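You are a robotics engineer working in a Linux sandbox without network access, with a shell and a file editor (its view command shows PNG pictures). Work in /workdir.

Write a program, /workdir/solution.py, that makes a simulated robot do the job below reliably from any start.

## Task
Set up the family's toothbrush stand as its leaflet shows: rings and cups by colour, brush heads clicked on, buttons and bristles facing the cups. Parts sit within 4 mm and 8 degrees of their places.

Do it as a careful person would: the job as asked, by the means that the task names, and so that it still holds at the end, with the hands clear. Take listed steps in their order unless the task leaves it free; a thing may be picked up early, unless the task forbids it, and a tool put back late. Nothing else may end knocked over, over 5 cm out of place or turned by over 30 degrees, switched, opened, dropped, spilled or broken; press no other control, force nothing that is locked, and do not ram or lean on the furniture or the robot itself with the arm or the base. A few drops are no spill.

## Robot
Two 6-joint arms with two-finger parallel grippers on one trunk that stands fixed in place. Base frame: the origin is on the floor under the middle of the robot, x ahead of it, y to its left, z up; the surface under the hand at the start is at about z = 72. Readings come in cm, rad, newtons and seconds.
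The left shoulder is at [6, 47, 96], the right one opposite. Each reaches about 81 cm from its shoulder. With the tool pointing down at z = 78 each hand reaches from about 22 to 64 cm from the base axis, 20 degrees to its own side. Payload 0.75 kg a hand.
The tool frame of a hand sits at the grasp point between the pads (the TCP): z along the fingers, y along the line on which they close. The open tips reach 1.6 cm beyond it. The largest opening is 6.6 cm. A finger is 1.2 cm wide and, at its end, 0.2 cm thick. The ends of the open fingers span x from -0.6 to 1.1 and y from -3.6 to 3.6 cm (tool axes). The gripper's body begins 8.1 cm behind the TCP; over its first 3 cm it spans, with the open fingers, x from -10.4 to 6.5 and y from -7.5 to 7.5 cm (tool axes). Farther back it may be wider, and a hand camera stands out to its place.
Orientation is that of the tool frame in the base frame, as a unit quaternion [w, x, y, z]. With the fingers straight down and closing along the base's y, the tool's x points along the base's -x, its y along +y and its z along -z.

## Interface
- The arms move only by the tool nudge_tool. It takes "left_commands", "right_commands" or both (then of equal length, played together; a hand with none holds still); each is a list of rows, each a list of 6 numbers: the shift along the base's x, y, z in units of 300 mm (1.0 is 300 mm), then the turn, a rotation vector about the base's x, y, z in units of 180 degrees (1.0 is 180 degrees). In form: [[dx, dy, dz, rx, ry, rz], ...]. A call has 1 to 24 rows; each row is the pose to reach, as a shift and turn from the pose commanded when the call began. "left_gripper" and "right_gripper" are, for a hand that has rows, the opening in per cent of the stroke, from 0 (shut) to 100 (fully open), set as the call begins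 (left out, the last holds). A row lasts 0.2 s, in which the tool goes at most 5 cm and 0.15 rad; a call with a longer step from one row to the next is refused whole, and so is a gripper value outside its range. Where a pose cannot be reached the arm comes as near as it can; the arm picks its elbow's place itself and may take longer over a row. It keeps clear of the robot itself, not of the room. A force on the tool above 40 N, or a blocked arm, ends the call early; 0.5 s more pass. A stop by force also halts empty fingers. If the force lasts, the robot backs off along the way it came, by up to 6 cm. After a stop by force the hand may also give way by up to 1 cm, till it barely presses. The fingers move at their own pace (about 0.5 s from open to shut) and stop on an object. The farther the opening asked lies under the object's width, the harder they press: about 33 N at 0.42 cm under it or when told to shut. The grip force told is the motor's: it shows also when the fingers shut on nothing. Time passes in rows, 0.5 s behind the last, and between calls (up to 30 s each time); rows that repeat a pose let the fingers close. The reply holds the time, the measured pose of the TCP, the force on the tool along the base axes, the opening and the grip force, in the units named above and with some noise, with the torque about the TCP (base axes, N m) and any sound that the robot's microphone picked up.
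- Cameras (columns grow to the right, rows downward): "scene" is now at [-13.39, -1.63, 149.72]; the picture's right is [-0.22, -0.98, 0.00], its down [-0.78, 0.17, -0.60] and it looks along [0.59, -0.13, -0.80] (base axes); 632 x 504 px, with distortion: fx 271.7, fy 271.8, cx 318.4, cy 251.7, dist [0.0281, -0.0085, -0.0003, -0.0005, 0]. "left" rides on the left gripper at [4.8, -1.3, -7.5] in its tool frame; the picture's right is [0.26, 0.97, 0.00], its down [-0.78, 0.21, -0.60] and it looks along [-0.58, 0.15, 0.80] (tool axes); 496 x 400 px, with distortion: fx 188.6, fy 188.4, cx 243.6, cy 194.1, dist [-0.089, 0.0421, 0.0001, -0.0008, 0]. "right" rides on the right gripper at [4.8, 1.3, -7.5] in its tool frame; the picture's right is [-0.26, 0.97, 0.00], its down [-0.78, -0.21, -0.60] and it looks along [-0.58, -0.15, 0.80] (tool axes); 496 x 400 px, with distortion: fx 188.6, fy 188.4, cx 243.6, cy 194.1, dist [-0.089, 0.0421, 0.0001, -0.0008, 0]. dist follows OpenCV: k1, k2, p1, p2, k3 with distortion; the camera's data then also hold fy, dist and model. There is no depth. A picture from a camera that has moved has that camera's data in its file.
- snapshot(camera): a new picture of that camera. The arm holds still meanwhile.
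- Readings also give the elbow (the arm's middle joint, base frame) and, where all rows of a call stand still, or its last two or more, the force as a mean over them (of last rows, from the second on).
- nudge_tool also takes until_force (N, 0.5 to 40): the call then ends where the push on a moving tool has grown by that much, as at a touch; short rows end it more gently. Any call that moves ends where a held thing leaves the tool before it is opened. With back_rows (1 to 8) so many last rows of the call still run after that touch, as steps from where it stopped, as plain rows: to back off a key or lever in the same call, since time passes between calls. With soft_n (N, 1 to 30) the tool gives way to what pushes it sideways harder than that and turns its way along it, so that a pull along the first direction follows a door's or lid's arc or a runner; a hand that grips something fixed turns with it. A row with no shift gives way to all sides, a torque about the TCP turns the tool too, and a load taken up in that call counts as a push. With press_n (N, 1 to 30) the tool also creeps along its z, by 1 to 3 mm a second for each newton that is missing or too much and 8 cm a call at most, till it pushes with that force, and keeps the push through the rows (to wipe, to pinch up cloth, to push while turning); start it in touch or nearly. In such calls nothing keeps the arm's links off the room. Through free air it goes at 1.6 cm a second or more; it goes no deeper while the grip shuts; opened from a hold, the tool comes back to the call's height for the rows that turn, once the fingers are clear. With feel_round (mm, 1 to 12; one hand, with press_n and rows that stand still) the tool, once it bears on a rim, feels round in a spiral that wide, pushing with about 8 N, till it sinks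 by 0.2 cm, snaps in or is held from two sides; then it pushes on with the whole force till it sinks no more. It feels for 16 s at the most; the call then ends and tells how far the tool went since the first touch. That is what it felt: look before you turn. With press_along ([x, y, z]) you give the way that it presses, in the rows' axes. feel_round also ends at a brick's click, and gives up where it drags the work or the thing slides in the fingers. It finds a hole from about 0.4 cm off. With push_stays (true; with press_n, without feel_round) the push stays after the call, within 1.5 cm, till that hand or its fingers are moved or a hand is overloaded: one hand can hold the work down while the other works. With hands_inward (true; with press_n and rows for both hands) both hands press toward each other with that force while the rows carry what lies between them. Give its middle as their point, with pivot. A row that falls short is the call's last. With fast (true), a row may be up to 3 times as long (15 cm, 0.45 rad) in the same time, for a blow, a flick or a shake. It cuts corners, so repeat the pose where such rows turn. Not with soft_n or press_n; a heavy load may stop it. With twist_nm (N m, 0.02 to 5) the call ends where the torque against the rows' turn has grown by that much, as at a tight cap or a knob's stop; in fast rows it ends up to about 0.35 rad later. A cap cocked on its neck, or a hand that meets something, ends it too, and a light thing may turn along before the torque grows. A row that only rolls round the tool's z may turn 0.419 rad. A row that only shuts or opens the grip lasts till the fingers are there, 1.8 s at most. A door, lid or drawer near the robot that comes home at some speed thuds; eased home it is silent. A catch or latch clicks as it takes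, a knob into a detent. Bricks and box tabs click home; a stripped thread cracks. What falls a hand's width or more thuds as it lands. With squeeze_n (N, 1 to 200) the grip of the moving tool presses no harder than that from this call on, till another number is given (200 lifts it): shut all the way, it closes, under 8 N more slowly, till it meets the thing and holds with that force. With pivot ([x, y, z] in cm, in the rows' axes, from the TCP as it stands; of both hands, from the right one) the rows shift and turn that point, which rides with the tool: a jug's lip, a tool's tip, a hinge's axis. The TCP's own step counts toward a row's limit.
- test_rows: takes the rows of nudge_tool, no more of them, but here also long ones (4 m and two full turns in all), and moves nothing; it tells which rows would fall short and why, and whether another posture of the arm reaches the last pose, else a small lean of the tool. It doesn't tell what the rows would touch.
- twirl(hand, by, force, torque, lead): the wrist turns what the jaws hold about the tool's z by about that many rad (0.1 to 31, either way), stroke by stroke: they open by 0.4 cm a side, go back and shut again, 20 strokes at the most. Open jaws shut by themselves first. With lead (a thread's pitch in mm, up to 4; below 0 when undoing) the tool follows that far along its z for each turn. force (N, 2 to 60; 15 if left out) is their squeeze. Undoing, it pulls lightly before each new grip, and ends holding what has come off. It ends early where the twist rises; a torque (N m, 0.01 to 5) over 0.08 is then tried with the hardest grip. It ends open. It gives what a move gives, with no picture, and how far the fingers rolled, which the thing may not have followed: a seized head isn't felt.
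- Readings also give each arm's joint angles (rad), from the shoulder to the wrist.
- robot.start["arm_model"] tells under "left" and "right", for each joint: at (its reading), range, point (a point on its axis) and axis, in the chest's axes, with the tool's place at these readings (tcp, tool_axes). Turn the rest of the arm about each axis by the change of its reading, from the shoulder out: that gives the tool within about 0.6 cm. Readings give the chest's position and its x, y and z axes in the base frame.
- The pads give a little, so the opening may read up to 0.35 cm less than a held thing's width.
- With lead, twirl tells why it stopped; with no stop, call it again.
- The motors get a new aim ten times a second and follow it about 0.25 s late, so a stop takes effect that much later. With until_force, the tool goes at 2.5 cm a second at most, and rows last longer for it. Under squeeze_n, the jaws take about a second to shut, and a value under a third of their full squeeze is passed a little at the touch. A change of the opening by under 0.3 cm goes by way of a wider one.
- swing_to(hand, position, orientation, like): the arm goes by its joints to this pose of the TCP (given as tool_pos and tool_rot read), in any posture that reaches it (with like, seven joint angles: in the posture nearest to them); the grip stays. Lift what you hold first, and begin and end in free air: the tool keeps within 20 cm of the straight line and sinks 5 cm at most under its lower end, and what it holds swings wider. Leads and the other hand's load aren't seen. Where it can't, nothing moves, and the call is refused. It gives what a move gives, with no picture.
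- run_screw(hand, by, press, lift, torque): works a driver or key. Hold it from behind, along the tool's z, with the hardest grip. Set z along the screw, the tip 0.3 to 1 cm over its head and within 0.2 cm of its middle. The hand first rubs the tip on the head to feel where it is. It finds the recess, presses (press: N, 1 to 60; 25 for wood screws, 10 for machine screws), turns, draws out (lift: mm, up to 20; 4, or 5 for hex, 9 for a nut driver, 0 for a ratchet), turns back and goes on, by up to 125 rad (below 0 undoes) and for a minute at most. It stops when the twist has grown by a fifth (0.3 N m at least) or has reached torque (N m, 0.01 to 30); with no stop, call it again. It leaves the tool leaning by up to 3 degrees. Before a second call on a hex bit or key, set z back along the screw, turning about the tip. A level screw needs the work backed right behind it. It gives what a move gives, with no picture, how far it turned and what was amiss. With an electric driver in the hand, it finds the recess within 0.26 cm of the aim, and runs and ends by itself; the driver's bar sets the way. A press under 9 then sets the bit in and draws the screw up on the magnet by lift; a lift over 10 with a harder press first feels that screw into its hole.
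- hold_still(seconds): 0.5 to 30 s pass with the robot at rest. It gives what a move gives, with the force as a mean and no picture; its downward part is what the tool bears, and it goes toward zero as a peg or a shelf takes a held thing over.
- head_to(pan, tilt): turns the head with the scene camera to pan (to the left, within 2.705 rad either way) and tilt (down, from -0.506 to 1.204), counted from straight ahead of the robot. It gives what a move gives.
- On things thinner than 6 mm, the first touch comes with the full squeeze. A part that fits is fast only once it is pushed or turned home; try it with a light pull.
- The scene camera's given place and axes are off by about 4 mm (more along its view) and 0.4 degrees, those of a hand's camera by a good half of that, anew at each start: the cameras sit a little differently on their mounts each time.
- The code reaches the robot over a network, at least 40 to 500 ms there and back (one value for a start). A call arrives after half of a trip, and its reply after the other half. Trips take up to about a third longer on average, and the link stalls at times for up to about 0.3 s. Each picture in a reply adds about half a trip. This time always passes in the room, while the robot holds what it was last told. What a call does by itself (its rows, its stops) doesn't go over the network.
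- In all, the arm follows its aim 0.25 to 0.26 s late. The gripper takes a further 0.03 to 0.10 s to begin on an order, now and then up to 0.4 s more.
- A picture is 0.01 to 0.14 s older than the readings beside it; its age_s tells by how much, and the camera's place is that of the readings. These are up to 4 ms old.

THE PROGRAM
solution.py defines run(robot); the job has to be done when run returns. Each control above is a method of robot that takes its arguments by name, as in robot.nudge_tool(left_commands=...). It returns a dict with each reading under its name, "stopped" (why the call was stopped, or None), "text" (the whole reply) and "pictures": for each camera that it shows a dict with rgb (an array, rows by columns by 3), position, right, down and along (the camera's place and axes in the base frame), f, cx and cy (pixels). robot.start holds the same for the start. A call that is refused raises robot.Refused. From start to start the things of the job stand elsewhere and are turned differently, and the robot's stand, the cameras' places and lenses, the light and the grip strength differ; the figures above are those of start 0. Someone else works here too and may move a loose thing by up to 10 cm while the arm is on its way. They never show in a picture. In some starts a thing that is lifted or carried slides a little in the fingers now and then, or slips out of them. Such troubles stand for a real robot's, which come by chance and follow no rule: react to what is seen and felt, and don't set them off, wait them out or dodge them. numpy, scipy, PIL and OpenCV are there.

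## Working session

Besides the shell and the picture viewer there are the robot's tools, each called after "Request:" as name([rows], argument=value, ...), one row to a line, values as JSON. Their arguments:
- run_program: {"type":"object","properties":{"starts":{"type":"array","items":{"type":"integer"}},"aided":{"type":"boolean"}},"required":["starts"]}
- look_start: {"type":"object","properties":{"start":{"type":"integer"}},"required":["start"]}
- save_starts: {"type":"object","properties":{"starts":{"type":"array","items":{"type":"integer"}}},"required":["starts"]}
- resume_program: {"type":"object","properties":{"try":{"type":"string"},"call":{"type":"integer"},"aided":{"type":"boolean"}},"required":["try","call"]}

Start 0 reads:
t: 0.0
left_tool_pos: [38.17, 16.9, 97.12]
left_tool_rot: [-0.008, 0.001, 1.0, 0.008]
left_contact_force: [-1.0, 0.7, 1.3]
left_ft_torque: [-0.01, 0.0, -0.01]
left_opening: 6.61
left_grasp_force: 0.1
left_joint angles: [0.752, 0.318, 0.0, 1.438, 0.0, 1.407, 0.749]
left_elbow: [17.06, 36.36, 122.55]
right_tool_pos: [39.17, -21.8, 97.1]
right_tool_rot: [-0.008, -0.002, 1.0, -0.007]
right_contact_force: [-1.4, -0.7, -0.2]
right_ft_torque: [-0.01, -0.02, 0.03]
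right_opening: 6.6
right_grasp_force: 0.1
right_joint angles: [0.651, 0.237, 0.0, 1.559, -0.002, 1.367, 0.648]
right_elbow: [16.18, -39.16, 123.76]
chest position: [-0.02, 0.01, 96.0]
chest axes: [[1.0, 0.0, 0.0], [0.0, 1.0, 0.0], [0.0, 0.0, 1.0]]
head pan, tilt: [-0.22, 0.925]
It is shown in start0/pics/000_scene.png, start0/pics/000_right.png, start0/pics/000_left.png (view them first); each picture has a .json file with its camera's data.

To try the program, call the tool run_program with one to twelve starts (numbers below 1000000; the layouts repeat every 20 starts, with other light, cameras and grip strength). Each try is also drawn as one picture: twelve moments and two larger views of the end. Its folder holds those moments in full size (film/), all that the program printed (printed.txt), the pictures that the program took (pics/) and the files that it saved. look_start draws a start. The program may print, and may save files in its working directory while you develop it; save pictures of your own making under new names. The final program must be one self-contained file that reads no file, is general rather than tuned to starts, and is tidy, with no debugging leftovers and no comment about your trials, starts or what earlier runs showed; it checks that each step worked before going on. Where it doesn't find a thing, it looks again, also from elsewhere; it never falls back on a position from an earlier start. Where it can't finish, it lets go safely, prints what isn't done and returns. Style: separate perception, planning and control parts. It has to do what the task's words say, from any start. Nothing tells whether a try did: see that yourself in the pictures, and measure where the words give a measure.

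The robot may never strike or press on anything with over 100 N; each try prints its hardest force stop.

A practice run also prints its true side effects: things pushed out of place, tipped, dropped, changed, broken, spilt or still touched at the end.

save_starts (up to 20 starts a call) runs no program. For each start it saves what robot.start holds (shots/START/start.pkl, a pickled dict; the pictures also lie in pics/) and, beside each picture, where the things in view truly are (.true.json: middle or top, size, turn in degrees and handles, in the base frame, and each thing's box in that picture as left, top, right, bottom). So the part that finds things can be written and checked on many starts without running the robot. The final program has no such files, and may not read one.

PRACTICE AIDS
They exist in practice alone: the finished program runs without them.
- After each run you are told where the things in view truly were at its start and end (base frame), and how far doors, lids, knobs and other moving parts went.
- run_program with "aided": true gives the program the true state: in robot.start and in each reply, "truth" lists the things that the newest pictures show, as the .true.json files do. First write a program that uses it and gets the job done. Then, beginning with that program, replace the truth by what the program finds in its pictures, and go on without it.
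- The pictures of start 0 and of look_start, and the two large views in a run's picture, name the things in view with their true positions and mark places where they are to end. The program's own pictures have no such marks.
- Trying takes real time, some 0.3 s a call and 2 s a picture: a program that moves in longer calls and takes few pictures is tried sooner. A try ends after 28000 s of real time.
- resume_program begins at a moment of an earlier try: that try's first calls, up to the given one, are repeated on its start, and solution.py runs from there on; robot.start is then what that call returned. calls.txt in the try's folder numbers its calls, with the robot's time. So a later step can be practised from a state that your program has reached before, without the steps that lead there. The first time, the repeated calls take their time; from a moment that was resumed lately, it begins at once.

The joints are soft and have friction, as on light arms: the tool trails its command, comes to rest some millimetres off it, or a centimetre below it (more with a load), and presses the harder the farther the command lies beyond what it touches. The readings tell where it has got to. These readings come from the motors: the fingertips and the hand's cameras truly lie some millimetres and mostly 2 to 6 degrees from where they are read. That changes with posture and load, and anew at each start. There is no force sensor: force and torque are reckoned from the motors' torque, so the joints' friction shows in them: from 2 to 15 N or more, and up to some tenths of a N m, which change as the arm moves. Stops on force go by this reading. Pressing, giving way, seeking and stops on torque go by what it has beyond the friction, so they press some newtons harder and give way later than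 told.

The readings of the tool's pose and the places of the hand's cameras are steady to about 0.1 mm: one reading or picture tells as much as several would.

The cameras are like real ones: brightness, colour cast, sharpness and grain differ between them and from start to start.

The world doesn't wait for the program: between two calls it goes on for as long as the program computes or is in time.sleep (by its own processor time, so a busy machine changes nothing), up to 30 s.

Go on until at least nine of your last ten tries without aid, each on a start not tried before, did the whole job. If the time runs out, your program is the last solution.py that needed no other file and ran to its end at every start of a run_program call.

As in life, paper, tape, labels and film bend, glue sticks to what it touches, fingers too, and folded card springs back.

```bash
cd /workdir; ls -laR . | head -50; cat start0/pics/*.json; nproc; free -g; python3 -V; python3 -c "import cv2, numpy, scipy; print(cv2.__version__, numpy.__version__, scipy.__version__)"; pip list 2>/dev/null
```

```text
.:
total 16
drwxr-xr-x  4 agent agent 4096 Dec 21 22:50 .
drwxr-xr-x 22 root  root  4096 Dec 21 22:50 ..
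drwxr-xr-x  2 agent agent 4096 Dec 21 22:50 pics
drwxr-xr-x  3 agent agent 4096 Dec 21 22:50 start0

./pics:
total 8
drwxr-xr-x 2 agent agent 4096 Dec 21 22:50 .
drwxr-xr-x 4 agent agent 4096 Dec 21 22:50 ..

./start0:
total 12
drwxr-xr-x 3 agent agent 4096 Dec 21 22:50 .
drwxr-xr-x 4 agent agent 4096 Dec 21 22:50 ..
drwxr-xr-x 2 agent agent 4096 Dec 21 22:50 pics

./start0/pics:
total 1024
drwxr-xr-x 2 agent agent   4096 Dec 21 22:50 .
drwxr-xr-x 3 agent agent   4096 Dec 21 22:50 ..
-rw-r--r-- 1 agent agent    273 Jan  1  1970 000_left.json
-rw-r--r-- 1 agent agent 276784 Jan  1  1970 000_left.png
-rw-r--r-- 1 agent agent    276 Jan  1  1970 000_right.json
-rw-r--r-- 1 agent agent 282626 Jan  1  1970 000_right.png
-rw-r--r-- 1 agent agent    277 Jan  1  1970 000_scene.json
-rw-r--r-- 1 agent agent 460430 Jan  1  1970 000_scene.png
{"position": [33.49, 15.48, 104.7], "right": [-0.2532, 0.9672, 0.0206], "down": [0.7851, 0.1929, 0.5886], "along": [0.5653, 0.1652, -0.8081], "f": 188.6, "cx": 243.6, "cy": 194.1, "fy": 188.4, "dist": [-0.089, 0.0421, 0.0001, -0.0008, 0], "model": "radial", "age_s": 0.125}{"position": [34.45, -20.46, 104.66], "right": [0.2535, 0.9673, -0.0145], "down": [0.7845, -0.1968, 0.5881], "along": [0.566, -0.1604, -0.8086], "f": 188.6, "cx": 243.6, "cy": 194.1, "fy": 188.4, "dist": [-0.089, 0.0421, 0.0001, -0.0008, 0], "model": "radial", "age_s": 0.141}{"position": [-13.39, -1.63, 149.72], "right": [-0.2177, -0.976, 0.0], "down": [-0.7792, 0.1738, -0.6022], "along": [0.5878, -0.1311, -0.7983], "f": 271.7, "cx": 318.4, "cy": 251.7, "fy": 271.8, "dist": [0.0281, -0.0085, -0.0003, -0.0005, 0], "model": "radial", "age_s": 0.116}2
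               total        used        free      shared  buff/cache   available
Mem:               3           0           3           0           0           3
Swap:              0           0           0
Python 3.13.15
4.12.0 2.3.5 1.16.1
```

View /workdir/start0/pics/000_scene.png

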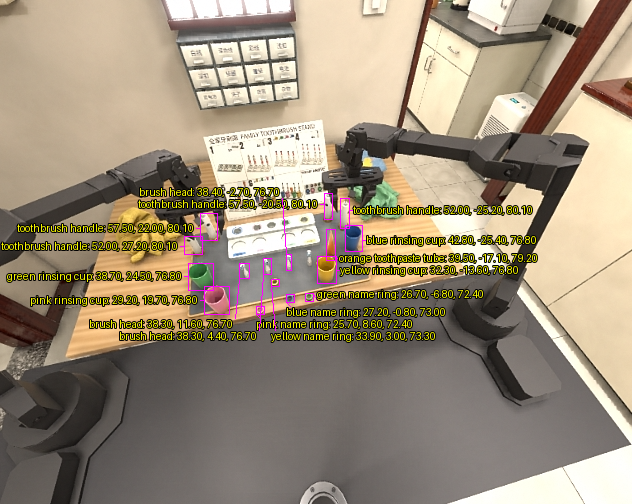

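View /workdir/start0/pics/000_right.png

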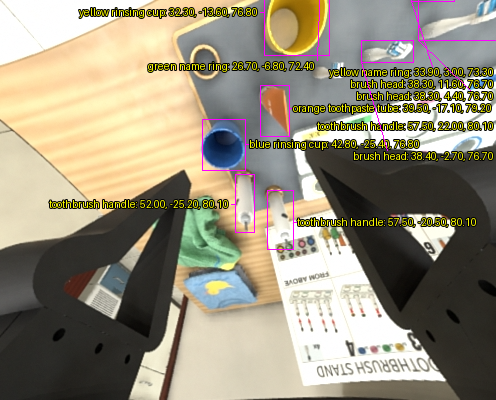

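View /workdir/start0/pics/000_left.png

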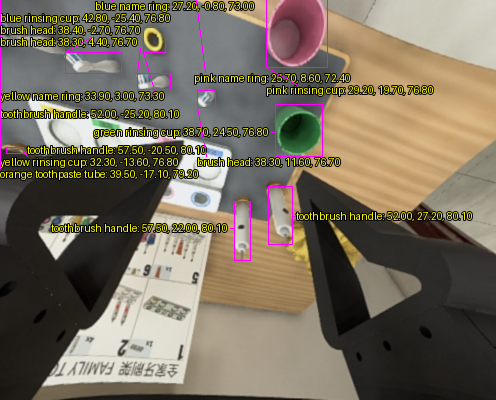

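Request:
save_starts(starts=[0,1,2,3,4,5,6,7,8,9,10,11,12,13,14,15,16,17,18,19])

```text
shots/0: start.pkl, pics/000_scene.true.json, pics/000_right.true.json, pics/000_left.true.json
shots/1: start.pkl, pics/000_scene.true.json, pics/000_right.true.json, pics/000_left.true.json
shots/2: start.pkl, pics/000_scene.true.json, pics/000_right.true.json, pics/000_left.true.json
shots/3: start.pkl, pics/000_scene.true.json, pics/000_right.true.json, pics/000_left.true.json
shots/4: start.pkl, pics/000_scene.true.json, pics/000_right.true.json, pics/000_left.true.json
shots/5: start.pkl, pics/000_scene.true.json, pics/000_right.true.json, pics/000_left.true.json
shots/6: start.pkl, pics/000_scene.true.json, pics/000_right.true.json, pics/000_left.true.json
shots/7: start.pkl, pics/000_scene.true.json, pics/000_right.true.json, pics/000_left.true.json
shots/8: start.pkl, pics/000_scene.true.json, pics/000_right.true.json, pics/000_left.true.json
shots/9: start.pkl, pics/000_scene.true.json, pics/000_right.true.json, pics/000_left.true.json
shots/10: start.pkl, pics/000_scene.true.json, pics/000_right.true.json, pics/000_left.true.json
shots/11: start.pkl, pics/000_scene.true.json, pics/000_right.true.json, pics/000_left.true.json
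shots/12: start.pkl, pics/000_scene.true.json, pics/000_right.true.json, pics/000_left.true.json
shots/13: start.pkl, pics/000_scene.true.json, pics/000_right.true.json, pics/000_left.true.json
shots/14: start.pkl, pics/000_scene.true.json, pics/000_right.true.json, pics/000_left.true.json
shots/15: start.pkl, pics/000_scene.true.json, pics/000_right.true.json, pics/000_left.true.json
shots/16: start.pkl, pics/000_scene.true.json, pics/000_right.true.json, pics/000_left.true.json
shots/17: start.pkl, pics/000_scene.true.json, pics/000_right.true.json, pics/000_left.true.json
shots/18: start.pkl, pics/000_scene.true.json, pics/000_right.true.json, pics/000_left.true.json
shots/19: start.pkl, pics/000_scene.true.json, pics/000_right.true.json, pics/000_left.true.json
```

Request:
look_start(start=1)

```text
t: 0.0
left_tool_pos: [27.14, 10.12, 106.4]
left_tool_rot: [-0.005, 0.002, 1.0, 0.011]
left_contact_force: [-0.3, -0.6, -0.8]
left_ft_torque: [-0.03, -0.02, 0.03]
left_opening: 6.6
left_grasp_force: 0.1
left_joint angles: [1.051, 0.246, 0.0, 1.234, 0.0, 1.684, 1.045]
left_elbow: [12.17, 35.75, 123.86]
right_tool_pos: [45.22, -28.61, 97.96]
right_tool_rot: [-0.011, -0.003, 1.0, -0.004]
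right_contact_force: [0.2, 0.2, 0.2]
right_ft_torque: [0.05, -0.05, -0.03]
right_opening: 6.62
right_grasp_force: 0.1
right_joint angles: [0.438, 0.288, 0.0, 1.456, 0.0, 1.422, 0.433]
right_elbow: [18.56, -40.96, 123.39]
chest position: [-0.01, 0.0, 96.0]
chest axes: [[1.0, 0.0, 0.0], [0.0, 1.0, 0.0], [0.0, 0.0, 1.0]]
head pan, tilt: [-0.223, 0.848]
pictures: runs/002_start1/pics/000_scene.png, runs/002_start1/pics/000_right.png, runs/002_start1/pics/000_left.png
```

```bash
cd /workdir; ls -R shots/0 runs; cat shots/0/pics/000_scene.true.json; echo; python3 -c "
import pickle
d=pickle.load(open('shots/0/start.pkl','rb'))
for k,v in d.items():
    if k=='pictures':
        for c,p in v.items(): print(c,{kk:(vv.shape if hasattr(vv,'shape') and kk=='rgb' else vv) for kk,vv in p.items()})
    else: print(k,repr(v))
"
```

```text
runs:
002_start1

runs/002_start1:
pics

runs/002_start1/pics:
000_left.json
000_left.png
000_right.json
000_right.png
000_scene.json
000_scene.png

shots/0:
pics
start.pkl

shots/0/pics:
000_left.json
000_left.png
000_left.true.json
000_right.json
000_right.png
000_right.true.json
000_scene.json
000_scene.png
000_scene.true.json
{"time_s": 0.0, "things": [{"name": "toothbrush handle", "centre": [57.5, 22.0, 80.1], "size": [2.6, 2.6, 14.4], "yaw": -65.0, "tilt": 0, "foot_top_z": [72.9, 87.3], "box": [200, 213, 217, 240]}, {"name": "blue name ring", "centre": [27.2, -0.8, 73.0], "size": [2.4, 2.3, 0.9], "yaw": -31.0, "tilt": 31, "foot_top_z": [71.8, 74.2], "box": [286, 294, 294, 302]}, {"name": "blue rinsing cup", "centre": [42.8, -25.4, 76.8], "size": [5.8, 5.8, 7.8], "yaw": -102.0, "tilt": 0, "foot_top_z": [72.9, 80.7], "box": [345, 225, 362, 251]}, {"name": "toothbrush handle", "centre": [57.5, -20.5, 80.1], "size": [2.6, 2.6, 14.4], "yaw": -130.0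, "tilt": 0, "foot_top_z": [72.9, 87.3], "box": [324, 193, 332, 219]}, {"name": "pink name ring", "centre": [25.7, 8.6, 72.4], "size": [2.4, 2.3, 0.9], "yaw": 111.0, "tilt": 0, "foot_top_z": [72.0, 72.9], "box": [256, 306, 264, 314]}, {"name": "pink rinsing cup", "centre": [29.2, 19.7, 76.8], "size": [5.8, 5.8, 7.8], "yaw": -80.0, "tilt": 0, "foot_top_z": [72.9, 80.7], "box": [204, 286, 229, 314]}, {"name": "toothbrush handle", "centre": [52.0, 27.2, 80.1], "size": [2.6, 2.6, 14.4], "yaw": -105.0, "tilt": 0, "foot_top_z": [72.9, 87.3], "box": [184, 236, 202, 254]}, {"name": "green name ring", "centre": [26.7, -6.8, 72.4], "size": [2.4, 2.3, 0.9], "yaw": 157.0, "tilt": 0, "foot_top_z": [72.0, 72.9], "box": [305, 293, 313, 301]}, {"name": "green rinsing cup", "centre": [38.7, 24.5, 76.8], "size": [5.8, 5.8, 7.8], "yaw": 154.0, "tilt": 0, "foot_top_z": [72.9, 80.7], "box": [188, 263, 213, 290]}, {"name": "toothbrush handle", "centre": [52.0, -25.2, 80.1], "size": [2.6, 2.6, 14.4], "yaw": -35.0, "tilt": 0, "foot_top_z": [72.9, 87.3], "box": [340, 198, 349, 228]}, {"name": "yellow name ring", "centre": [33.9, 3.0, 73.3], "size": [2.4, 2.3, 0.9], "yaw": 28.0, "tilt": 0, "foot_top_z": [72.9, 73.8], "box": [271, 279, 279, 286]}, {"name": "yellow rinsing cup", "centre": [32.3, -13.6, 76.8], "size": [5.8, 5.8, 7.8], "yaw": 99.0, "tilt": 0, "foot_top_z": [72.9, 80.7], "box": [317, 256, 336, 283]}, {"name": "orange toothpaste tube", "centre": [39.5, -17.1, 79.2], "size": [4.5, 3.0, 12.7], "yaw": -4.0, "tilt": 0, "foot_top_z": [72.9, 85.6], "box": [326, 229, 335, 260]}, {"name": "brush head", "centre": [38.3, 11.6, 76.7], "size": [1.4, 1.8, 7.6], "yaw": -120.0, "tilt": 0, "foot_top_z": [72.9, 80.5], "box": [239, 263, 249, 278]}, {"name": "brush head", "centre": [38.3, 4.4, 76.7], "size":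 [1.4, 1.8, 7.6], "yaw": -70.0, "tilt": 0, "foot_top_z": [72.9, 80.5], "box": [263, 258, 271, 274]}, {"name": "brush head", "centre": [38.4, -2.7, 76.7], "size": [1.4, 1.8, 7.6], "yaw": -40.0, "tilt": 0, "foot_top_z": [72.9, 80.5], "box": [286, 254, 291, 270]}]}
stopped None
text 't: 0.0\nleft_tool_pos: [38.17, 16.9, 97.12]\nleft_tool_rot: [-0.008, 0.001, 1.0, 0.008]\nleft_contact_force: [-1.0, 0.7, 1.3]\nleft_ft_torque: [-0.01, 0.0, -0.01]\nleft_opening: 6.61\nleft_grasp_force: 0.1\nleft_joint angles: [0.752, 0.318, 0.0, 1.438, 0.0, 1.407, 0.749]\nleft_elbow: [17.06, 36.36, 122.55]\nright_tool_pos: [39.17, -21.8, 97.1]\nright_tool_rot: [-0.008, -0.002, 1.0, -0.007]\nright_contact_force: [-1.4, -0.7, -0.2]\nright_ft_torque: [-0.01, -0.02, 0.03]\nright_opening: 6.6\nright_grasp_force: 0.1\nright_joint angles: [0.651, 0.237, 0.0, 1.559, -0.002, 1.367, 0.648]\nright_elbow: [16.18, -39.16, 123.76]\nchest position: [-0.02, 0.01, 96.0]\nchest axes: [[1.0, 0.0, 0.0], [0.0, 1.0, 0.0], [0.0, 0.0, 1.0]]\nhead pan, tilt: [-0.22, 0.925]'
t 0.0
left_tool_pos [38.17, 16.9, 97.12]
left_tool_rot [-0.008, 0.001, 1.0, 0.008]
left_contact_force [-1.0, 0.7, 1.3]
left_ft_torque [-0.01, 0.0, -0.01]
left_opening 6.61
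left_grasp_force 0.1
left_joint angles [0.752, 0.318, 0.0, 1.438, 0.0, 1.407, 0.749]
left_elbow [17.06, 36.36, 122.55]
right_tool_pos [39.17, -21.8, 97.1]
right_tool_rot [-0.008, -0.002, 1.0, -0.007]
right_contact_force [-1.4, -0.7, -0.2]
right_ft_torque [-0.01, -0.02, 0.03]
right_opening 6.6
right_grasp_force 0.1
right_joint angles [0.651, 0.237, 0.0, 1.559, -0.002, 1.367, 0.648]
right_elbow [16.18, -39.16, 123.76]
chest position [-0.02, 0.01, 96.0]
chest axes [[1.0, 0.0, 0.0], [0.0, 1.0, 0.0], [0.0, 0.0, 1.0]]
head pan, tilt [-0.22, 0.925]
scene {'position': array([-13.39,  -1.63, 149.72]), 'right': array([-0.2177, -0.976 ,  0.    ]), 'down': array([-0.7792,  0.1738, -0.6022]), 'along': array([ 0.5878, -0.1311, -0.7983]), 'f': 271.7, 'cx': 318.4, 'cy': 251.7, 'fy': 271.8, 'dist': array([ 0.0281, -0.0085, -0.0003, -0.0005,  0.    ]), 'model': 'radial', 'age_s': 0.116, 'rgb': (504, 632, 3)}
right {'position': array([ 34.45, -20.46, 104.66]), 'right': array([ 0.2535,  0.9673, -0.0145]), 'down': array([ 0.7845, -0.1968,  0.5881]), 'along': array([ 0.566 , -0.1604, -0.8086]), 'f': 188.6, 'cx': 243.6, 'cy': 194.1, 'fy': 188.4, 'dist': array([-0.089 ,  0.0421,  0.0001, -0.0008,  0.    ]), 'model': 'radial', 'age_s': 0.141, 'rgb': (400, 496, 3)}
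left {'position': array([ 33.49,  15.48, 104.7 ]), 'right': array([-0.2532,  0.9672,  0.0206]), 'down': array([0.7851, 0.1929, 0.5886]), 'along': array([ 0.5653,  0.1652, -0.8081]), 'f': 188.6, 'cx': 243.6, 'cy': 194.1, 'fy': 188.4, 'dist': array([-0.089 ,  0.0421,  0.0001, -0.0008,  0.    ]), 'model': 'radial', 'age_s': 0.125, 'rgb': (400, 496, 3)}
arm_model {'left': {'at': [0.75206, 0.31835, 0.0, 1.4385, 0.00052, 1.40743, 0.74927], 'range': [[-3.05433, 3.05433], [-1.81514, 1.22173], [0.0, 0.0], [0.03491, 3.10669], [-3.05433, 3.05433], [-1.8326, 2.19911], [-3.05433, 3.05433]], 'point': [[6.0, 47.0, -4.81], [6.0, 47.0, 0.0], [6.0, 47.0, 0.0], [16.99, 36.72, 26.63], [31.34, 23.3, 22.93], [38.52, 16.58, 21.08], [38.34, 16.74, 10.61]], 'axis': [[0.0, 0.0, -1.0], [0.6831, 0.7303, 0.0], [0.0, 0.0, 0.0], [0.6831, 0.7303, 0.0], [-0.7177, 0.6713, 0.1848], [0.683, 0.7304, -0.0006], [0.0168, -0.015, 0.9997]], 'slides': [False, False, False, False, False, False, False], 'tcp': [38.19, 16.88, 1.12], 'tool_axes': [[-0.9999, 0.0017, 0.016], [0.002, 0.9999, 0.0149], [-0.016, 0.0149, -0.9998]]}, 'right': {'at': [0.65031, 0.23702, 0.0, 1.55875, -0.0014, 1.36712, 0.64664], 'range': [[-3.05433, 3.05433], [-1.81514, 1.22173], [0.0, 0.0], [0.03491, 3.10669], [-3.05433, 3.05433], [-1.8326, 2.19911], [-3.05433, 3.05433]], 'point': [[6.0, -47.0, -4.8], [6.0, -47.0, 0.0], [6.0, -47.0, 0.0], [16.21, -39.23, 27.76], [31.73, -27.43, 23.3], [39.49, -21.52, 21.07], [39.32, -21.67, 10.6]], 'axis': [[0.0, 0.0, 1.0], [-0.6054, 0.7959, 0.0], [0.0, 0.0, 0.0], [-0.6054, 0.7959, 0.0], [0.7758, 0.5902, -0.223], [-0.6057, 0.7957, -0.0014], [-0.0161, -0.014, -0.9998]], 'slides': [False, False, False, False, False, False, False], 'tcp': [39.18, -21.8, 1.1], 'tool_axes': [[-0.9999, -0.003, 0.0153], [-0.0032, 0.9999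, -0.0139], [-0.0153, -0.014, -0.9998]]}}
```

View /workdir/runs/002_start1/pics/000_scene.png

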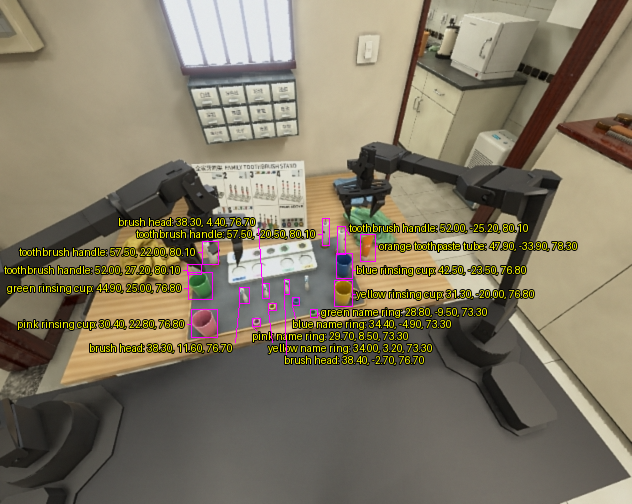

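```bash
cd /workdir; cat > tab.py <<'E'
import json,pickle
for s in range(20):
    seen={}
    for c in ['scene','left','right']:
        d=json.load(open(f'shots/{s}/pics/000_{c}.true.json'))
        for t in d['things']:
            seen[(t['name'],tuple(t['centre']))]=t
        extra={k:v for k,v in d.items() if k not in('things','time_s')}
        if extra: print(extra)
    st=pickle.load(open(f'shots/{s}/start.pkl','rb'))
    print('== start',s,st['left_tool_pos'],st['right_tool_pos'],st['head pan, tilt'],st['chest position'], [ (round(p['f']),p['rgb'].shape[:2]) for p in st['pictures'].values()])
    if s<4:
      for k in sorted(seen):
        t=seen[k]; print('   ',t['name'],t['centre'],t['size'],t['yaw'],t['tilt'],t['foot_top_z'],{k:v for k,v in t.items() if k not in ('name','centre','size','yaw','tilt','foot_top_z','box')})
E
python3 tab.py
python3 -c "
import cv2
im=cv2.imread('shots/0/pics/000_scene.png')
c=im[120:340,160:400]
cv2.imwrite('pics/a.png',cv2.resize(c,None,fx=5,fy=5,interpolation=cv2.INTER_CUBIC))
"
```

```text
== start 0 [38.17, 16.9, 97.12] [39.17, -21.8, 97.1] [-0.22, 0.925] [-0.02, 0.01, 96.0] [(272, (504, 632)), (189, (400, 496)), (189, (400, 496))]
    blue name ring [27.2, -0.8, 73.0] [2.4, 2.3, 0.9] -31.0 31 [71.8, 74.2] {}
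    blue rinsing cup [42.8, -25.4, 76.8] [5.8, 5.8, 7.8] -102.0 0 [72.9, 80.7] {}
    brush head [38.3, 4.4, 76.7] [1.4, 1.8, 7.6] -70.0 0 [72.9, 80.5] {}
    brush head [38.3, 11.6, 76.7] [1.4, 1.8, 7.6] -120.0 0 [72.9, 80.5] {}
    brush head [38.4, -2.7, 76.7] [1.4, 1.8, 7.6] -40.0 0 [72.9, 80.5] {}
    green name ring [26.7, -6.8, 72.4] [2.4, 2.3, 0.9] 157.0 0 [72.0, 72.9] {}
    green rinsing cup [38.7, 24.5, 76.8] [5.8, 5.8, 7.8] 154.0 0 [72.9, 80.7] {}
    orange toothpaste tube [39.5, -17.1, 79.2] [4.5, 3.0, 12.7] -4.0 0 [72.9, 85.6] {}
    pink name ring [25.7, 8.6, 72.4] [2.4, 2.3, 0.9] 111.0 0 [72.0, 72.9] {}
    pink rinsing cup [29.2, 19.7, 76.8] [5.8, 5.8, 7.8] -80.0 0 [72.9, 80.7] {}
    toothbrush handle [52.0, -25.2, 80.1] [2.6, 2.6, 14.4] -35.0 0 [72.9, 87.3] {}
    toothbrush handle [52.0, 27.2, 80.1] [2.6, 2.6, 14.4] -105.0 0 [72.9, 87.3] {}
    toothbrush handle [57.5, -20.5, 80.1] [2.6, 2.6, 14.4] -130.0 0 [72.9, 87.3] {}
    toothbrush handle [57.5, 22.0, 80.1] [2.6, 2.6, 14.4] -65.0 0 [72.9, 87.3] {}
    yellow name ring [33.9, 3.0, 73.3] [2.4, 2.3, 0.9] 28.0 0 [72.9, 73.8] {}
    yellow rinsing cup [32.3, -13.6, 76.8] [5.8, 5.8, 7.8] 99.0 0 [72.9, 80.7] {}
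== start 1 [27.14, 10.12, 106.4] [45.22, -28.61, 97.96] [-0.223, 0.848] [-0.01, 0.0, 96.0] [(262, (504, 632)), (189, (400, 496)), (189, (400, 496))]
    blue name ring [34.4, -4.9, 73.3] [2.4, 2.3, 0.9] -125.0 0 [72.9, 73.8] {}
    blue rinsing cup [42.5, -23.5, 76.8] [5.8, 5.8, 7.8] -90.0 0 [72.9, 80.7] {}
    brush head [38.3, 4.4, 76.7] [1.4, 1.8, 7.6] -70.0 0 [72.9, 80.5] {}
    brush head [38.3, 11.6, 76.7] [1.4, 1.8, 7.6] -120.0 0 [72.9, 80.5] {}
    brush head [38.4, -2.7, 76.7] [1.4, 1.8, 7.6] -40.0 0 [72.9, 80.5] {}
    green name ring [28.8, -9.5, 73.3] [2.4, 2.3, 0.9] -170.0 0 [72.9, 73.8] {}
    green rinsing cup [44.9, 25.0, 76.8] [5.8, 5.8, 7.8] -26.0 0 [72.9, 80.7] {}
    orange toothpaste tube [47.9, -33.9, 78.3] [4.5, 3.0, 12.7] 92.0 0 [72.0, 84.7] {}
    pink name ring [29.7, 8.5, 73.3] [2.4, 2.3, 0.9] -126.0 0 [72.9, 73.8] {}
    pink rinsing cup [30.4, 22.8, 76.8] [5.8, 5.8, 7.8] -71.0 0 [72.9, 80.7] {}
    toothbrush handle [52.0, -25.2, 80.1] [2.6, 2.6, 14.4] -35.0 0 [72.9, 87.3] {}
    toothbrush handle [52.0, 27.2, 80.1] [2.6, 2.6, 14.4] -105.0 0 [72.9, 87.3] {}
    toothbrush handle [57.5, -20.5, 80.1] [2.6, 2.6, 14.4] -130.0 0 [72.9, 87.3] {}
    toothbrush handle [57.5, 22.0, 80.1] [2.6, 2.6, 14.4] -65.0 0 [72.9, 87.3] {}
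    yellow name ring [34.0, 3.2, 73.3] [2.4, 2.3, 0.9] -37.0 0 [72.9, 73.8] {}
    yellow rinsing cup [31.3, -20.0, 76.8] [5.8, 5.8, 7.8] 98.0 0 [72.9, 80.7] {}
== start 2 [27.1, 10.18, 105.85] [43.74, -29.44, 102.94] [-0.199, 0.895] [-0.01, -0.01, 95.99] [(276, (504, 632)), (189, (400, 496)), (189, (400, 496))]
    blue name ring [30.5, -2.2, 73.3] [2.4, 2.3, 0.9] -15.0 0 [72.9, 73.8] {}
    blue rinsing cup [40.8, -26.4, 76.8] [5.8, 5.8, 7.8] 163.0 0 [72.9, 80.7] {}
    brush head [38.3, 4.4, 76.7] [1.4, 1.8, 7.6] -70.0 0 [72.9, 80.5] {}
    brush head [38.3, 11.6, 76.7] [1.4, 1.8, 7.6] -120.0 0 [72.9, 80.5] {}
    brush head [38.4, -2.7, 76.7] [1.4, 1.8, 7.6] -40.0 0 [72.9, 80.5] {}
    green name ring [29.8, -7.9, 73.3] [2.4, 2.3, 0.9] -168.0 0 [72.9, 73.8] {}
    green rinsing cup [40.8, 26.9, 76.8] [5.8, 5.8, 7.8] 76.0 0 [72.9, 80.7] {}
    orange toothpaste tube [39.4, -41.3, 78.3] [4.5, 3.0, 12.7] -81.0 0 [72.0, 84.7] {}
    pink name ring [31.5, 10.0, 73.3] [2.4, 2.3, 0.9] -90.0 0 [72.9, 73.8] {}
    pink rinsing cup [31.9, 16.9, 76.8] [5.8, 5.8, 7.8] 151.0 0 [72.9, 80.7] {}
    toothbrush handle [52.0, -25.2, 80.1] [2.6, 2.6, 14.4] -35.0 0 [72.9, 87.3] {}
    toothbrush handle [52.0, 27.2, 80.1] [2.6, 2.6, 14.4] -105.0 0 [72.9, 87.3] {}
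    toothbrush handle [57.5, -20.5, 80.1] [2.6, 2.6, 14.4] -130.0 0 [72.9, 87.3] {}
    toothbrush handle [57.5, 22.0, 80.1] [2.6, 2.6, 14.4] -65.0 0 [72.9, 87.3] {}
    yellow name ring [34.2, 4.3, 73.3] [2.4, 2.3, 0.9] -62.0 0 [72.9, 73.8] {}
    yellow rinsing cup [31.3, -14.9, 76.8] [5.8, 5.8, 7.8] -95.0 0 [72.9, 80.7] {}
== start 3 [36.64, 20.11, 102.39] [31.48, -16.08, 107.34] [-0.157, 0.887] [0.01, 0.01, 95.99] [(278, (504, 632)), (189, (400, 496)), (189, (400, 496))]
    blue name ring [28.3, 3.9, 73.3] [2.4, 2.3, 0.9] 24.0 0 [72.9, 73.8] {}
    blue rinsing cup [44.0, -18.7, 76.8] [5.8, 5.8, 7.8] -84.0 0 [72.9, 80.7] {}
    brush head [38.3, 9.4, 76.7] [1.4, 1.8, 7.6] -70.0 0 [72.9, 80.5] {}
    brush head [38.3, 16.6, 76.7] [1.4, 1.8, 7.6] -120.0 0 [72.9, 80.5] {}
    brush head [38.4, 2.3, 76.7] [1.4, 1.8, 7.6] -40.0 0 [72.9, 80.5] {}
    green name ring [27.0, -1.1, 72.9] [2.4, 2.3, 0.9] 71.0 25 [71.9, 74.0] {}
    green rinsing cup [41.5, 30.5, 76.8] [5.8, 5.8, 7.8] -90.0 0 [72.9, 80.7] {}
    orange toothpaste tube [45.9, -33.8, 78.3] [4.5, 3.0, 12.7] -150.0 0 [72.0, 84.7] {}
    pink name ring [26.6, 18.8, 72.4] [2.4, 2.3, 0.9] -128.0 0 [72.0, 72.9] {}
    pink rinsing cup [30.5, 27.0, 76.8] [5.8, 5.8, 7.8] -46.0 0 [72.9, 80.7] {}
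    toothbrush handle [52.0, -20.2, 80.1] [2.6, 2.6, 14.4] -35.0 0 [72.9, 87.3] {}
    toothbrush handle [52.0, 32.2, 80.1] [2.6, 2.6, 14.4] -105.0 0 [72.9, 87.3] {}
    toothbrush handle [57.5, -15.5, 80.1] [2.6, 2.6, 14.4] -130.0 0 [72.9, 87.3] {}
    toothbrush handle [57.5, 27.0, 80.1] [2.6, 2.6, 14.4] -65.0 0 [72.9, 87.3] {}
    yellow name ring [28.6, 9.7, 73.3] [2.4, 2.3, 0.9] 147.0 0 [72.9, 73.8] {}
    yellow rinsing cup [29.4, -11.3, 76.8] [5.8, 5.8, 7.8] 122.0 0 [72.9, 80.7] {}
== start 4 [38.23, 16.79, 98.08] [36.76, -19.72, 100.9] [-0.218, 0.852] [0.0, 0.0, 96.01] [(242, (504, 632)), (189, (400, 496)), (189, (400, 496))]
== start 5 [34.87, 5.13, 99.24] [35.32, -22.25, 103.83] [-0.22, 1.007] [-0.0, -0.01, 96.0] [(288, (504, 632)), (189, (400, 496)), (189, (400, 496))]
== start 6 [34.19, 24.05, 103.37] [28.24, -5.64, 102.72] [0.169, 0.785] [-0.01, -0.0, 96.0] [(291, (504, 632)), (189, (400, 496)), (189, (400, 496))]
== start 7 [27.33, 9.67, 106.9] [38.03, -17.1, 96.47] [0.271, 0.935] [0.0, 0.01, 96.01] [(241, (504, 632)), (189, (400, 496)), (189, (400, 496))]
== start 8 [32.79, 13.17, 100.76] [38.87, -14.94, 97.02] [0.141, 0.963] [0.01, 0.02, 96.01] [(236, (504, 632)), (189, (400, 496)), (189, (400, 496))]
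== start 9 [39.53, 13.19, 96.67] [37.17, -19.05, 101.3] [0.075, 0.972] [-0.01, -0.01, 95.99] [(288, (504, 632)), (189, (400, 496)), (189, (400, 496))]
== start 10 [32.99, 12.7, 104.89] [40.26, -22.19, 98.78] [0.038, 0.939] [-0.01, 0.01, 96.0] [(262, (504, 632)), (189, (400, 496)), (189, (400, 496))]
== start 11 [38.22, 16.76, 97.85] [27.12, -9.88, 105.82] [0.199, 0.747] [0.0, 0.01, 96.01] [(236, (504, 632)), (189, (400, 496)), (189, (400, 496))]
== start 12 [33.04, 12.8, 105.31] [36.09, -20.95, 96.84] [0.105, 1.058] [-0.0, -0.0, 96.0] [(247, (504, 632)), (189, (400, 496)), (189, (400, 496))]
== start 13 [34.93, 23.05, 105.21] [33.08, -12.24, 103.11] [-0.002, 0.848] [-0.0, 0.01, 96.0] [(305, (504, 632)), (189, (400, 496)), (189, (400, 496))]
== start 14 [32.07, 14.93, 100.54] [32.74, -13.23, 105.39] [-0.099, 0.894] [0.0, -0.03, 95.98] [(243, (504, 632)), (189, (400, 496)), (189, (400, 496))]
== start 15 [37.34, 18.82, 101.48] [39.36, -13.62, 96.39] [-0.017, 0.806] [-0.0, 0.0, 96.01] [(247, (504, 632)), (189, (400, 496)), (189, (400, 496))]
== start 16 [33.32, 11.91, 101.72] [38.34, -23.37, 103.25] [-0.115, 0.988] [-0.01, -0.01, 95.99] [(259, (504, 632)), (189, (400, 496)), (189, (400, 496))]
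== start 17 [33.77, 10.43, 101.07] [39.84, -28.53, 98.41] [-0.023, 0.873] [-0.01, 0.01, 95.99] [(287, (504, 632)), (189, (400, 496)), (189, (400, 496))]
== start 18 [27.52, 8.92, 105.89] [35.7, -21.67, 101.62] [0.023, 0.915] [-0.03, -0.0, 95.99] [(248, (504, 632)), (189, (400, 496)), (189, (400, 496))]
== start 19 [37.74, 17.8, 96.61] [31.69, -15.71, 106.73] [-0.134, 0.991] [0.01, 0.0, 96.0] [(316, (504, 632)), (189, (400, 496)), (189, (400, 496))]
```

View /workdir/pics/a.png

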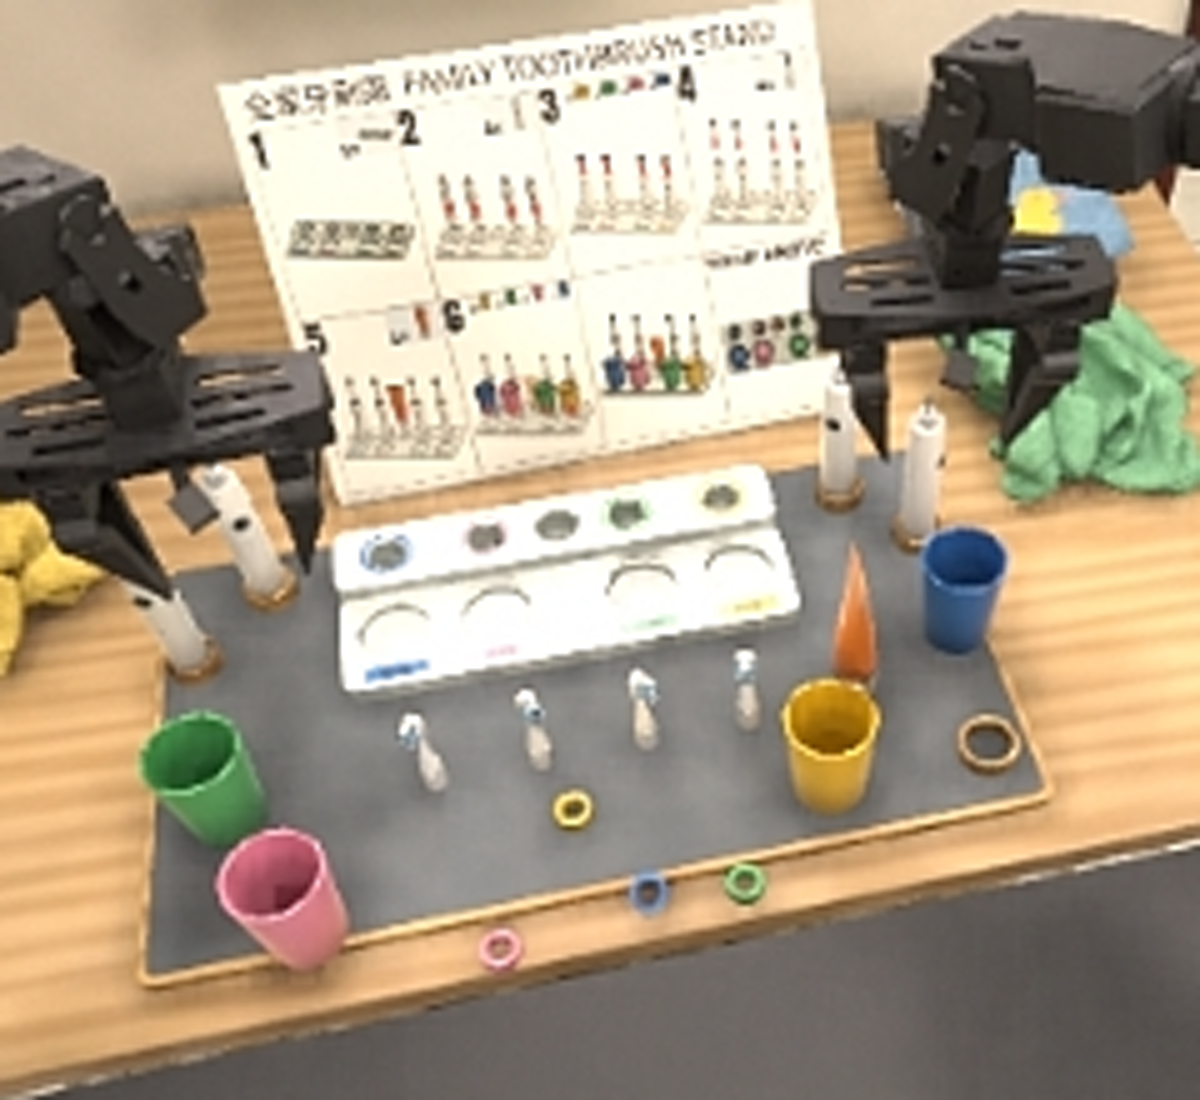

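```bash
cd /workdir; cat > mont.py <<'E'
import cv2,pickle,json,numpy as np
def proj(p,X):
    R=np.array([p['right'],p['down'],p['along']]);c=(np.array(X,float)-p['position'])@R.T
    return p['cx']+p['f']*c[0]/c[2],p['cy']+p['f']*c[1]/c[2]
for g in range(4):
  tiles=[]
  for s in range(g*5+0,g*5+5):
    st=pickle.load(open(f'shots/{s}/start.pkl','rb'));p=st['pictures']['scene']
    u,v=proj(p,[45,0,75]);w=0.52*p['f']
    M=np.array([[330/w,0,330-u*330/w],[0,330/w,260-v*330/w]])
    im=cv2.warpAffine(p['rgb'][...,::-1],M,(660,470),flags=cv2.INTER_CUBIC)
    cv2.putText(im,str(s),(5,30),0,1,(0,0,255),2);tiles.append(im)
  tiles.append(tiles[0]*0)
  cv2.imwrite(f'pics/m{g}.png',np.vstack([np.hstack(tiles[i:i+2]) for i in (0,2,4)]))
E
python3 mont.py
python3 - <<'E'
import json
for s in range(20):
    seen={}
    for c in ['scene','left','right']:
        d=json.load(open(f'/workdir/shots/{s}/pics/000_{c}.true.json'))
        for t in d['things']:
            seen[(t['name'],tuple(t['centre']))]=t
    o=[]
    for k in sorted(seen):
        t=seen[k]
        n=''.join(w[0] for w in t['name'].split())
        if 'ring' in t['name'].split(): n=t['name'][0]+'R'
        if 'cup' in t['name']: n=t['name'][0]+'C'
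        o.append(f"{n}({t['centre'][0]:.0f},{t['centre'][1]:.0f},{t['foot_top_z'][0]}{'' if not t['tilt'] else ' T%d'%t['tilt']}{' y%d'%t['yaw'] if n in('bh','th') or 'tube' in t['name'] else ''})")
    print(s,' '.join(o))
E
```

```text
0 bR(27,-1,71.8 T31) bC(43,-25,72.9) bh(38,4,72.9 y-70) bh(38,12,72.9 y-120) bh(38,-3,72.9 y-40) gR(27,-7,72.0) gC(39,24,72.9) ott(40,-17,72.9 y-4) pR(26,9,72.0) pC(29,20,72.9) th(52,-25,72.9 y-35) th(52,27,72.9 y-105) th(58,-20,72.9 y-130) th(58,22,72.9 y-65) yR(34,3,72.9) yC(32,-14,72.9)
1 bR(34,-5,72.9) bC(42,-24,72.9) bh(38,4,72.9 y-70) bh(38,12,72.9 y-120) bh(38,-3,72.9 y-40) gR(29,-10,72.9) gC(45,25,72.9) ott(48,-34,72.0 y92) pR(30,8,72.9) pC(30,23,72.9) th(52,-25,72.9 y-35) th(52,27,72.9 y-105) th(58,-20,72.9 y-130) th(58,22,72.9 y-65) yR(34,3,72.9) yC(31,-20,72.9)
2 bR(30,-2,72.9) bC(41,-26,72.9) bh(38,4,72.9 y-70) bh(38,12,72.9 y-120) bh(38,-3,72.9 y-40) gR(30,-8,72.9) gC(41,27,72.9) ott(39,-41,72.0 y-81) pR(32,10,72.9) pC(32,17,72.9) th(52,-25,72.9 y-35) th(52,27,72.9 y-105) th(58,-20,72.9 y-130) th(58,22,72.9 y-65) yR(34,4,72.9) yC(31,-15,72.9)
3 bR(28,4,72.9) bC(44,-19,72.9) bh(38,9,72.9 y-70) bh(38,17,72.9 y-120) bh(38,2,72.9 y-40) gR(27,-1,71.9 T25) gC(42,30,72.9) ott(46,-34,72.0 y-150) pR(27,19,72.0) pC(30,27,72.9) th(52,-20,72.9 y-35) th(52,32,72.9 y-105) th(58,-16,72.9 y-130) th(58,27,72.9 y-65) yR(29,10,72.9) yC(29,-11,72.9)
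4 bR(29,-3,72.9) bC(42,-27,72.9) bh(38,4,72.9 y-70) bh(38,12,72.9 y-120) bh(38,-3,72.9 y-40) gR(28,-11,71.7 T39) gC(43,29,72.9) ott(41,-17,72.9 y-149) pR(27,15,71.8 T26) pC(31,26,72.9) th(52,-25,72.9 y-35) th(52,27,72.9 y-105) th(58,-20,72.9 y-130) th(58,22,72.9 y-65) yR(29,6,72.9) yC(33,-16,72.9)
5 bR(32,-13,72.0) bC(54,-47,72.0) bh(43,-6,72.9 y-70) bh(43,2,72.9 y-120) bh(43,-13,72.9 y-40) gR(39,-16,72.9) gC(46,16,72.9) ott(49,-31,72.9 y107) pR(34,3,72.9) pC(35,13,72.9) th(57,-35,72.9 y-35) th(57,17,72.9 y-105) th(62,-30,72.9 y-130) th(62,12,72.9 y-65) yR(31,-4,72.0) yC(35,-24,72.9)
6 bR(26,5,72.0) bC(47,-25,72.0) bh(38,14,72.9 y-70) bh(38,22,72.9 y-120) bh(38,7,72.9 y-40) gR(33,2,72.9) gC(45,34,72.9) ott(43,-6,72.9 y92) pR(27,16,72.0) pC(32,31,72.9) th(52,-15,72.9 y-35) th(52,37,72.9 y-105) th(58,-10,72.9 y-130) th(58,32,72.9 y-65) yR(34,14,72.9) yC(31,-5,72.9)
7 bR(31,5,72.0) bC(50,-20,72.9) bh(43,9,72.9 y-70) bh(43,17,72.9 y-120) bh(43,2,72.9 y-40) gR(31,-8,72.0) gC(46,25,72.9) ott(42,-21,72.9 y135) pR(39,13,72.9) pC(38,24,72.9) th(57,-20,72.9 y-35) th(57,32,72.9 y-105) th(62,-16,72.9 y-130) th(62,27,72.9 y-65) yR(36,9,72.9) yC(33,-18,72.9)
8 bR(32,-1,71.8 T33) bC(53,-31,72.0) bh(43,9,72.9 y-70) bh(43,17,72.9 y-120) bh(43,2,72.9 y-40) gR(36,-3,72.9) gC(44,27,72.9) ott(45,-10,72.9 y-61) pR(32,14,71.9 T28) pC(35,22,72.9) th(57,-20,72.9 y-35) th(57,32,72.9 y-105) th(62,-16,72.9 y-130) th(62,27,72.9 y-65) yR(39,8,72.9) yC(38,-12,72.9)
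9 bR(36,-7,72.9) bC(50,-29,72.9) bh(43,-1,72.9 y-70) bh(43,7,72.9 y-120) bh(43,-8,72.9 y-40) gR(36,-13,72.9) gC(41,24,72.9) ott(34,-31,72.9 y-17) pR(32,4,71.9 T26) pC(35,14,72.9) th(57,-30,72.9 y-35) th(57,22,72.9 y-105) th(62,-26,72.9 y-130) th(62,17,72.9 y-65) yR(32,-3,71.8 T38) yC(36,-19,72.9)
10 bR(32,-2,72.9) bC(42,-24,72.9) bh(38,4,72.9 y-70) bh(38,12,72.9 y-120) bh(38,-3,72.9 y-40) gR(29,-8,72.9) gC(44,25,72.9) ott(33,-39,72.0 y-153) pR(32,7,72.9) pC(31,18,72.9) th(52,-25,72.9 y-35) th(52,27,72.9 y-105) th(58,-20,72.9 y-130) th(58,22,72.9 y-65) yR(34,2,72.9) yC(36,-16,72.9)
11 bR(34,7,72.9) bC(45,-25,71.0 T85) bh(38,14,72.9 y-70) bh(38,22,72.9 y-120) bh(38,7,72.9 y-40) gR(34,1,72.9) gC(40,34,72.9) ott(38,-29,72.0 y159) pR(28,21,72.9) pC(29,29,72.9) th(52,-15,72.9 y-35) th(52,37,72.9 y-105) th(58,-10,72.9 y-130) th(58,32,72.9 y-65) yR(27,9,72.0) yC(32,-9,72.9)
12 bR(28,0,72.9) bC(41,-27,72.9) bh(38,4,72.9 y-70) bh(38,12,72.9 y-120) bh(38,-3,72.9 y-40) gR(26,-8,72.0) gC(42,26,72.9) ott(36,-37,72.0 y-177) pR(30,14,72.9) pC(32,23,72.9) th(52,-25,72.9 y-35) th(52,27,72.9 y-105) th(58,-20,72.9 y-130) th(58,22,72.9 y-65) yR(33,2,72.9) yC(32,-20,72.9)
13 bR(32,3,72.9) bC(44,-25,70.9 T85) bh(38,14,72.9 y-70) bh(38,22,72.9 y-120) bh(38,7,72.9 y-40) gR(27,-2,72.0) gC(44,38,72.9) ott(36,-14,72.9 y108) pR(29,20,72.9) pC(31,29,72.9) th(52,-15,72.9 y-35) th(52,37,72.9 y-105) th(58,-10,72.9 y-130) th(58,32,72.9 y-65) yR(32,14,72.9) yC(33,-6,72.9)
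14 bR(26,6,72.0) bC(42,-16,72.9) bh(38,9,72.9 y-70) bh(38,17,72.9 y-120) bh(38,2,72.9 y-40) gR(35,-2,72.9) gC(42,28,72.9) ott(72,-20,70.6 T98 y89) pR(26,17,72.0) pC(32,24,72.9) th(52,-20,72.9 y-35) th(52,32,72.9 y-105) th(58,-16,72.9 y-130) th(58,27,72.9 y-65) yR(33,11,72.9) yC(33,-9,72.9)
15 bR(33,1,72.9) bC(46,-21,72.9) bh(43,9,72.9 y-70) bh(43,17,72.9 y-120) bh(43,2,72.9 y-40) gR(36,-3,72.9) gC(46,30,72.9) ott(47,-33,72.0 y162) pR(32,12,72.0) pC(39,27,72.9) th(57,-20,72.9 y-35) th(57,32,72.9 y-105) th(62,-16,72.9 y-130) th(62,27,72.9 y-65) yR(32,6,71.9 T29) yC(35,-9,72.9)
16 bR(29,-4,72.9) bC(44,-21,72.9) bh(38,4,72.9 y-70) bh(38,12,72.9 y-120) bh(38,-3,72.9 y-40) gR(32,-8,72.9) gC(42,26,72.9) ott(35,-40,72.0 y-139) pR(34,8,72.9) pC(31,22,72.9) th(52,-25,72.9 y-35) th(52,27,72.9 y-105) th(58,-20,72.9 y-130) th(58,22,72.9 y-65) yR(28,6,72.9) yC(29,-15,72.9)
17 bR(34,-8,72.9) bC(43,-32,72.9) bh(38,-1,72.9 y-70) bh(38,7,72.9 y-120) bh(38,-8,72.9 y-40) gR(33,-14,72.9) gC(46,24,72.9) ott(31,-38,72.0 y174) pR(26,16,72.0) pC(32,14,72.9) th(52,-30,72.9 y-35) th(52,22,72.9 y-105) th(58,-26,72.9 y-130) th(58,17,72.9 y-65) yR(30,-2,72.9) yC(34,-22,72.9)
18 bR(33,-4,72.9) bC(45,-26,72.9) bh(38,4,72.9 y-70) bh(38,12,72.9 y-120) bh(38,-3,72.9 y-40) gR(28,-10,71.7 T41) gC(44,29,72.9) ott(30,-34,72.0 y-9) pR(26,8,72.0) pC(34,21,72.9) th(52,-25,72.9 y-35) th(52,27,72.9 y-105) th(58,-20,72.9 y-130) th(58,22,72.9 y-65) yR(26,3,72.0) yC(33,-16,72.9)
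19 bR(32,3,72.9) bC(49,-28,72.0) bh(38,9,72.9 y-70) bh(38,17,72.9 y-120) bh(38,2,72.9 y-40) gR(34,-4,72.9) gC(42,30,72.9) ott(34,-29,72.0 y-33) pR(32,13,72.9) pC(33,28,72.9) th(52,-20,72.9 y-35) th(52,32,72.9 y-105) th(58,-16,72.9 y-130) th(58,27,72.9 y-65) yR(28,7,71.7 T47) yC(33,-12,72.9)
```

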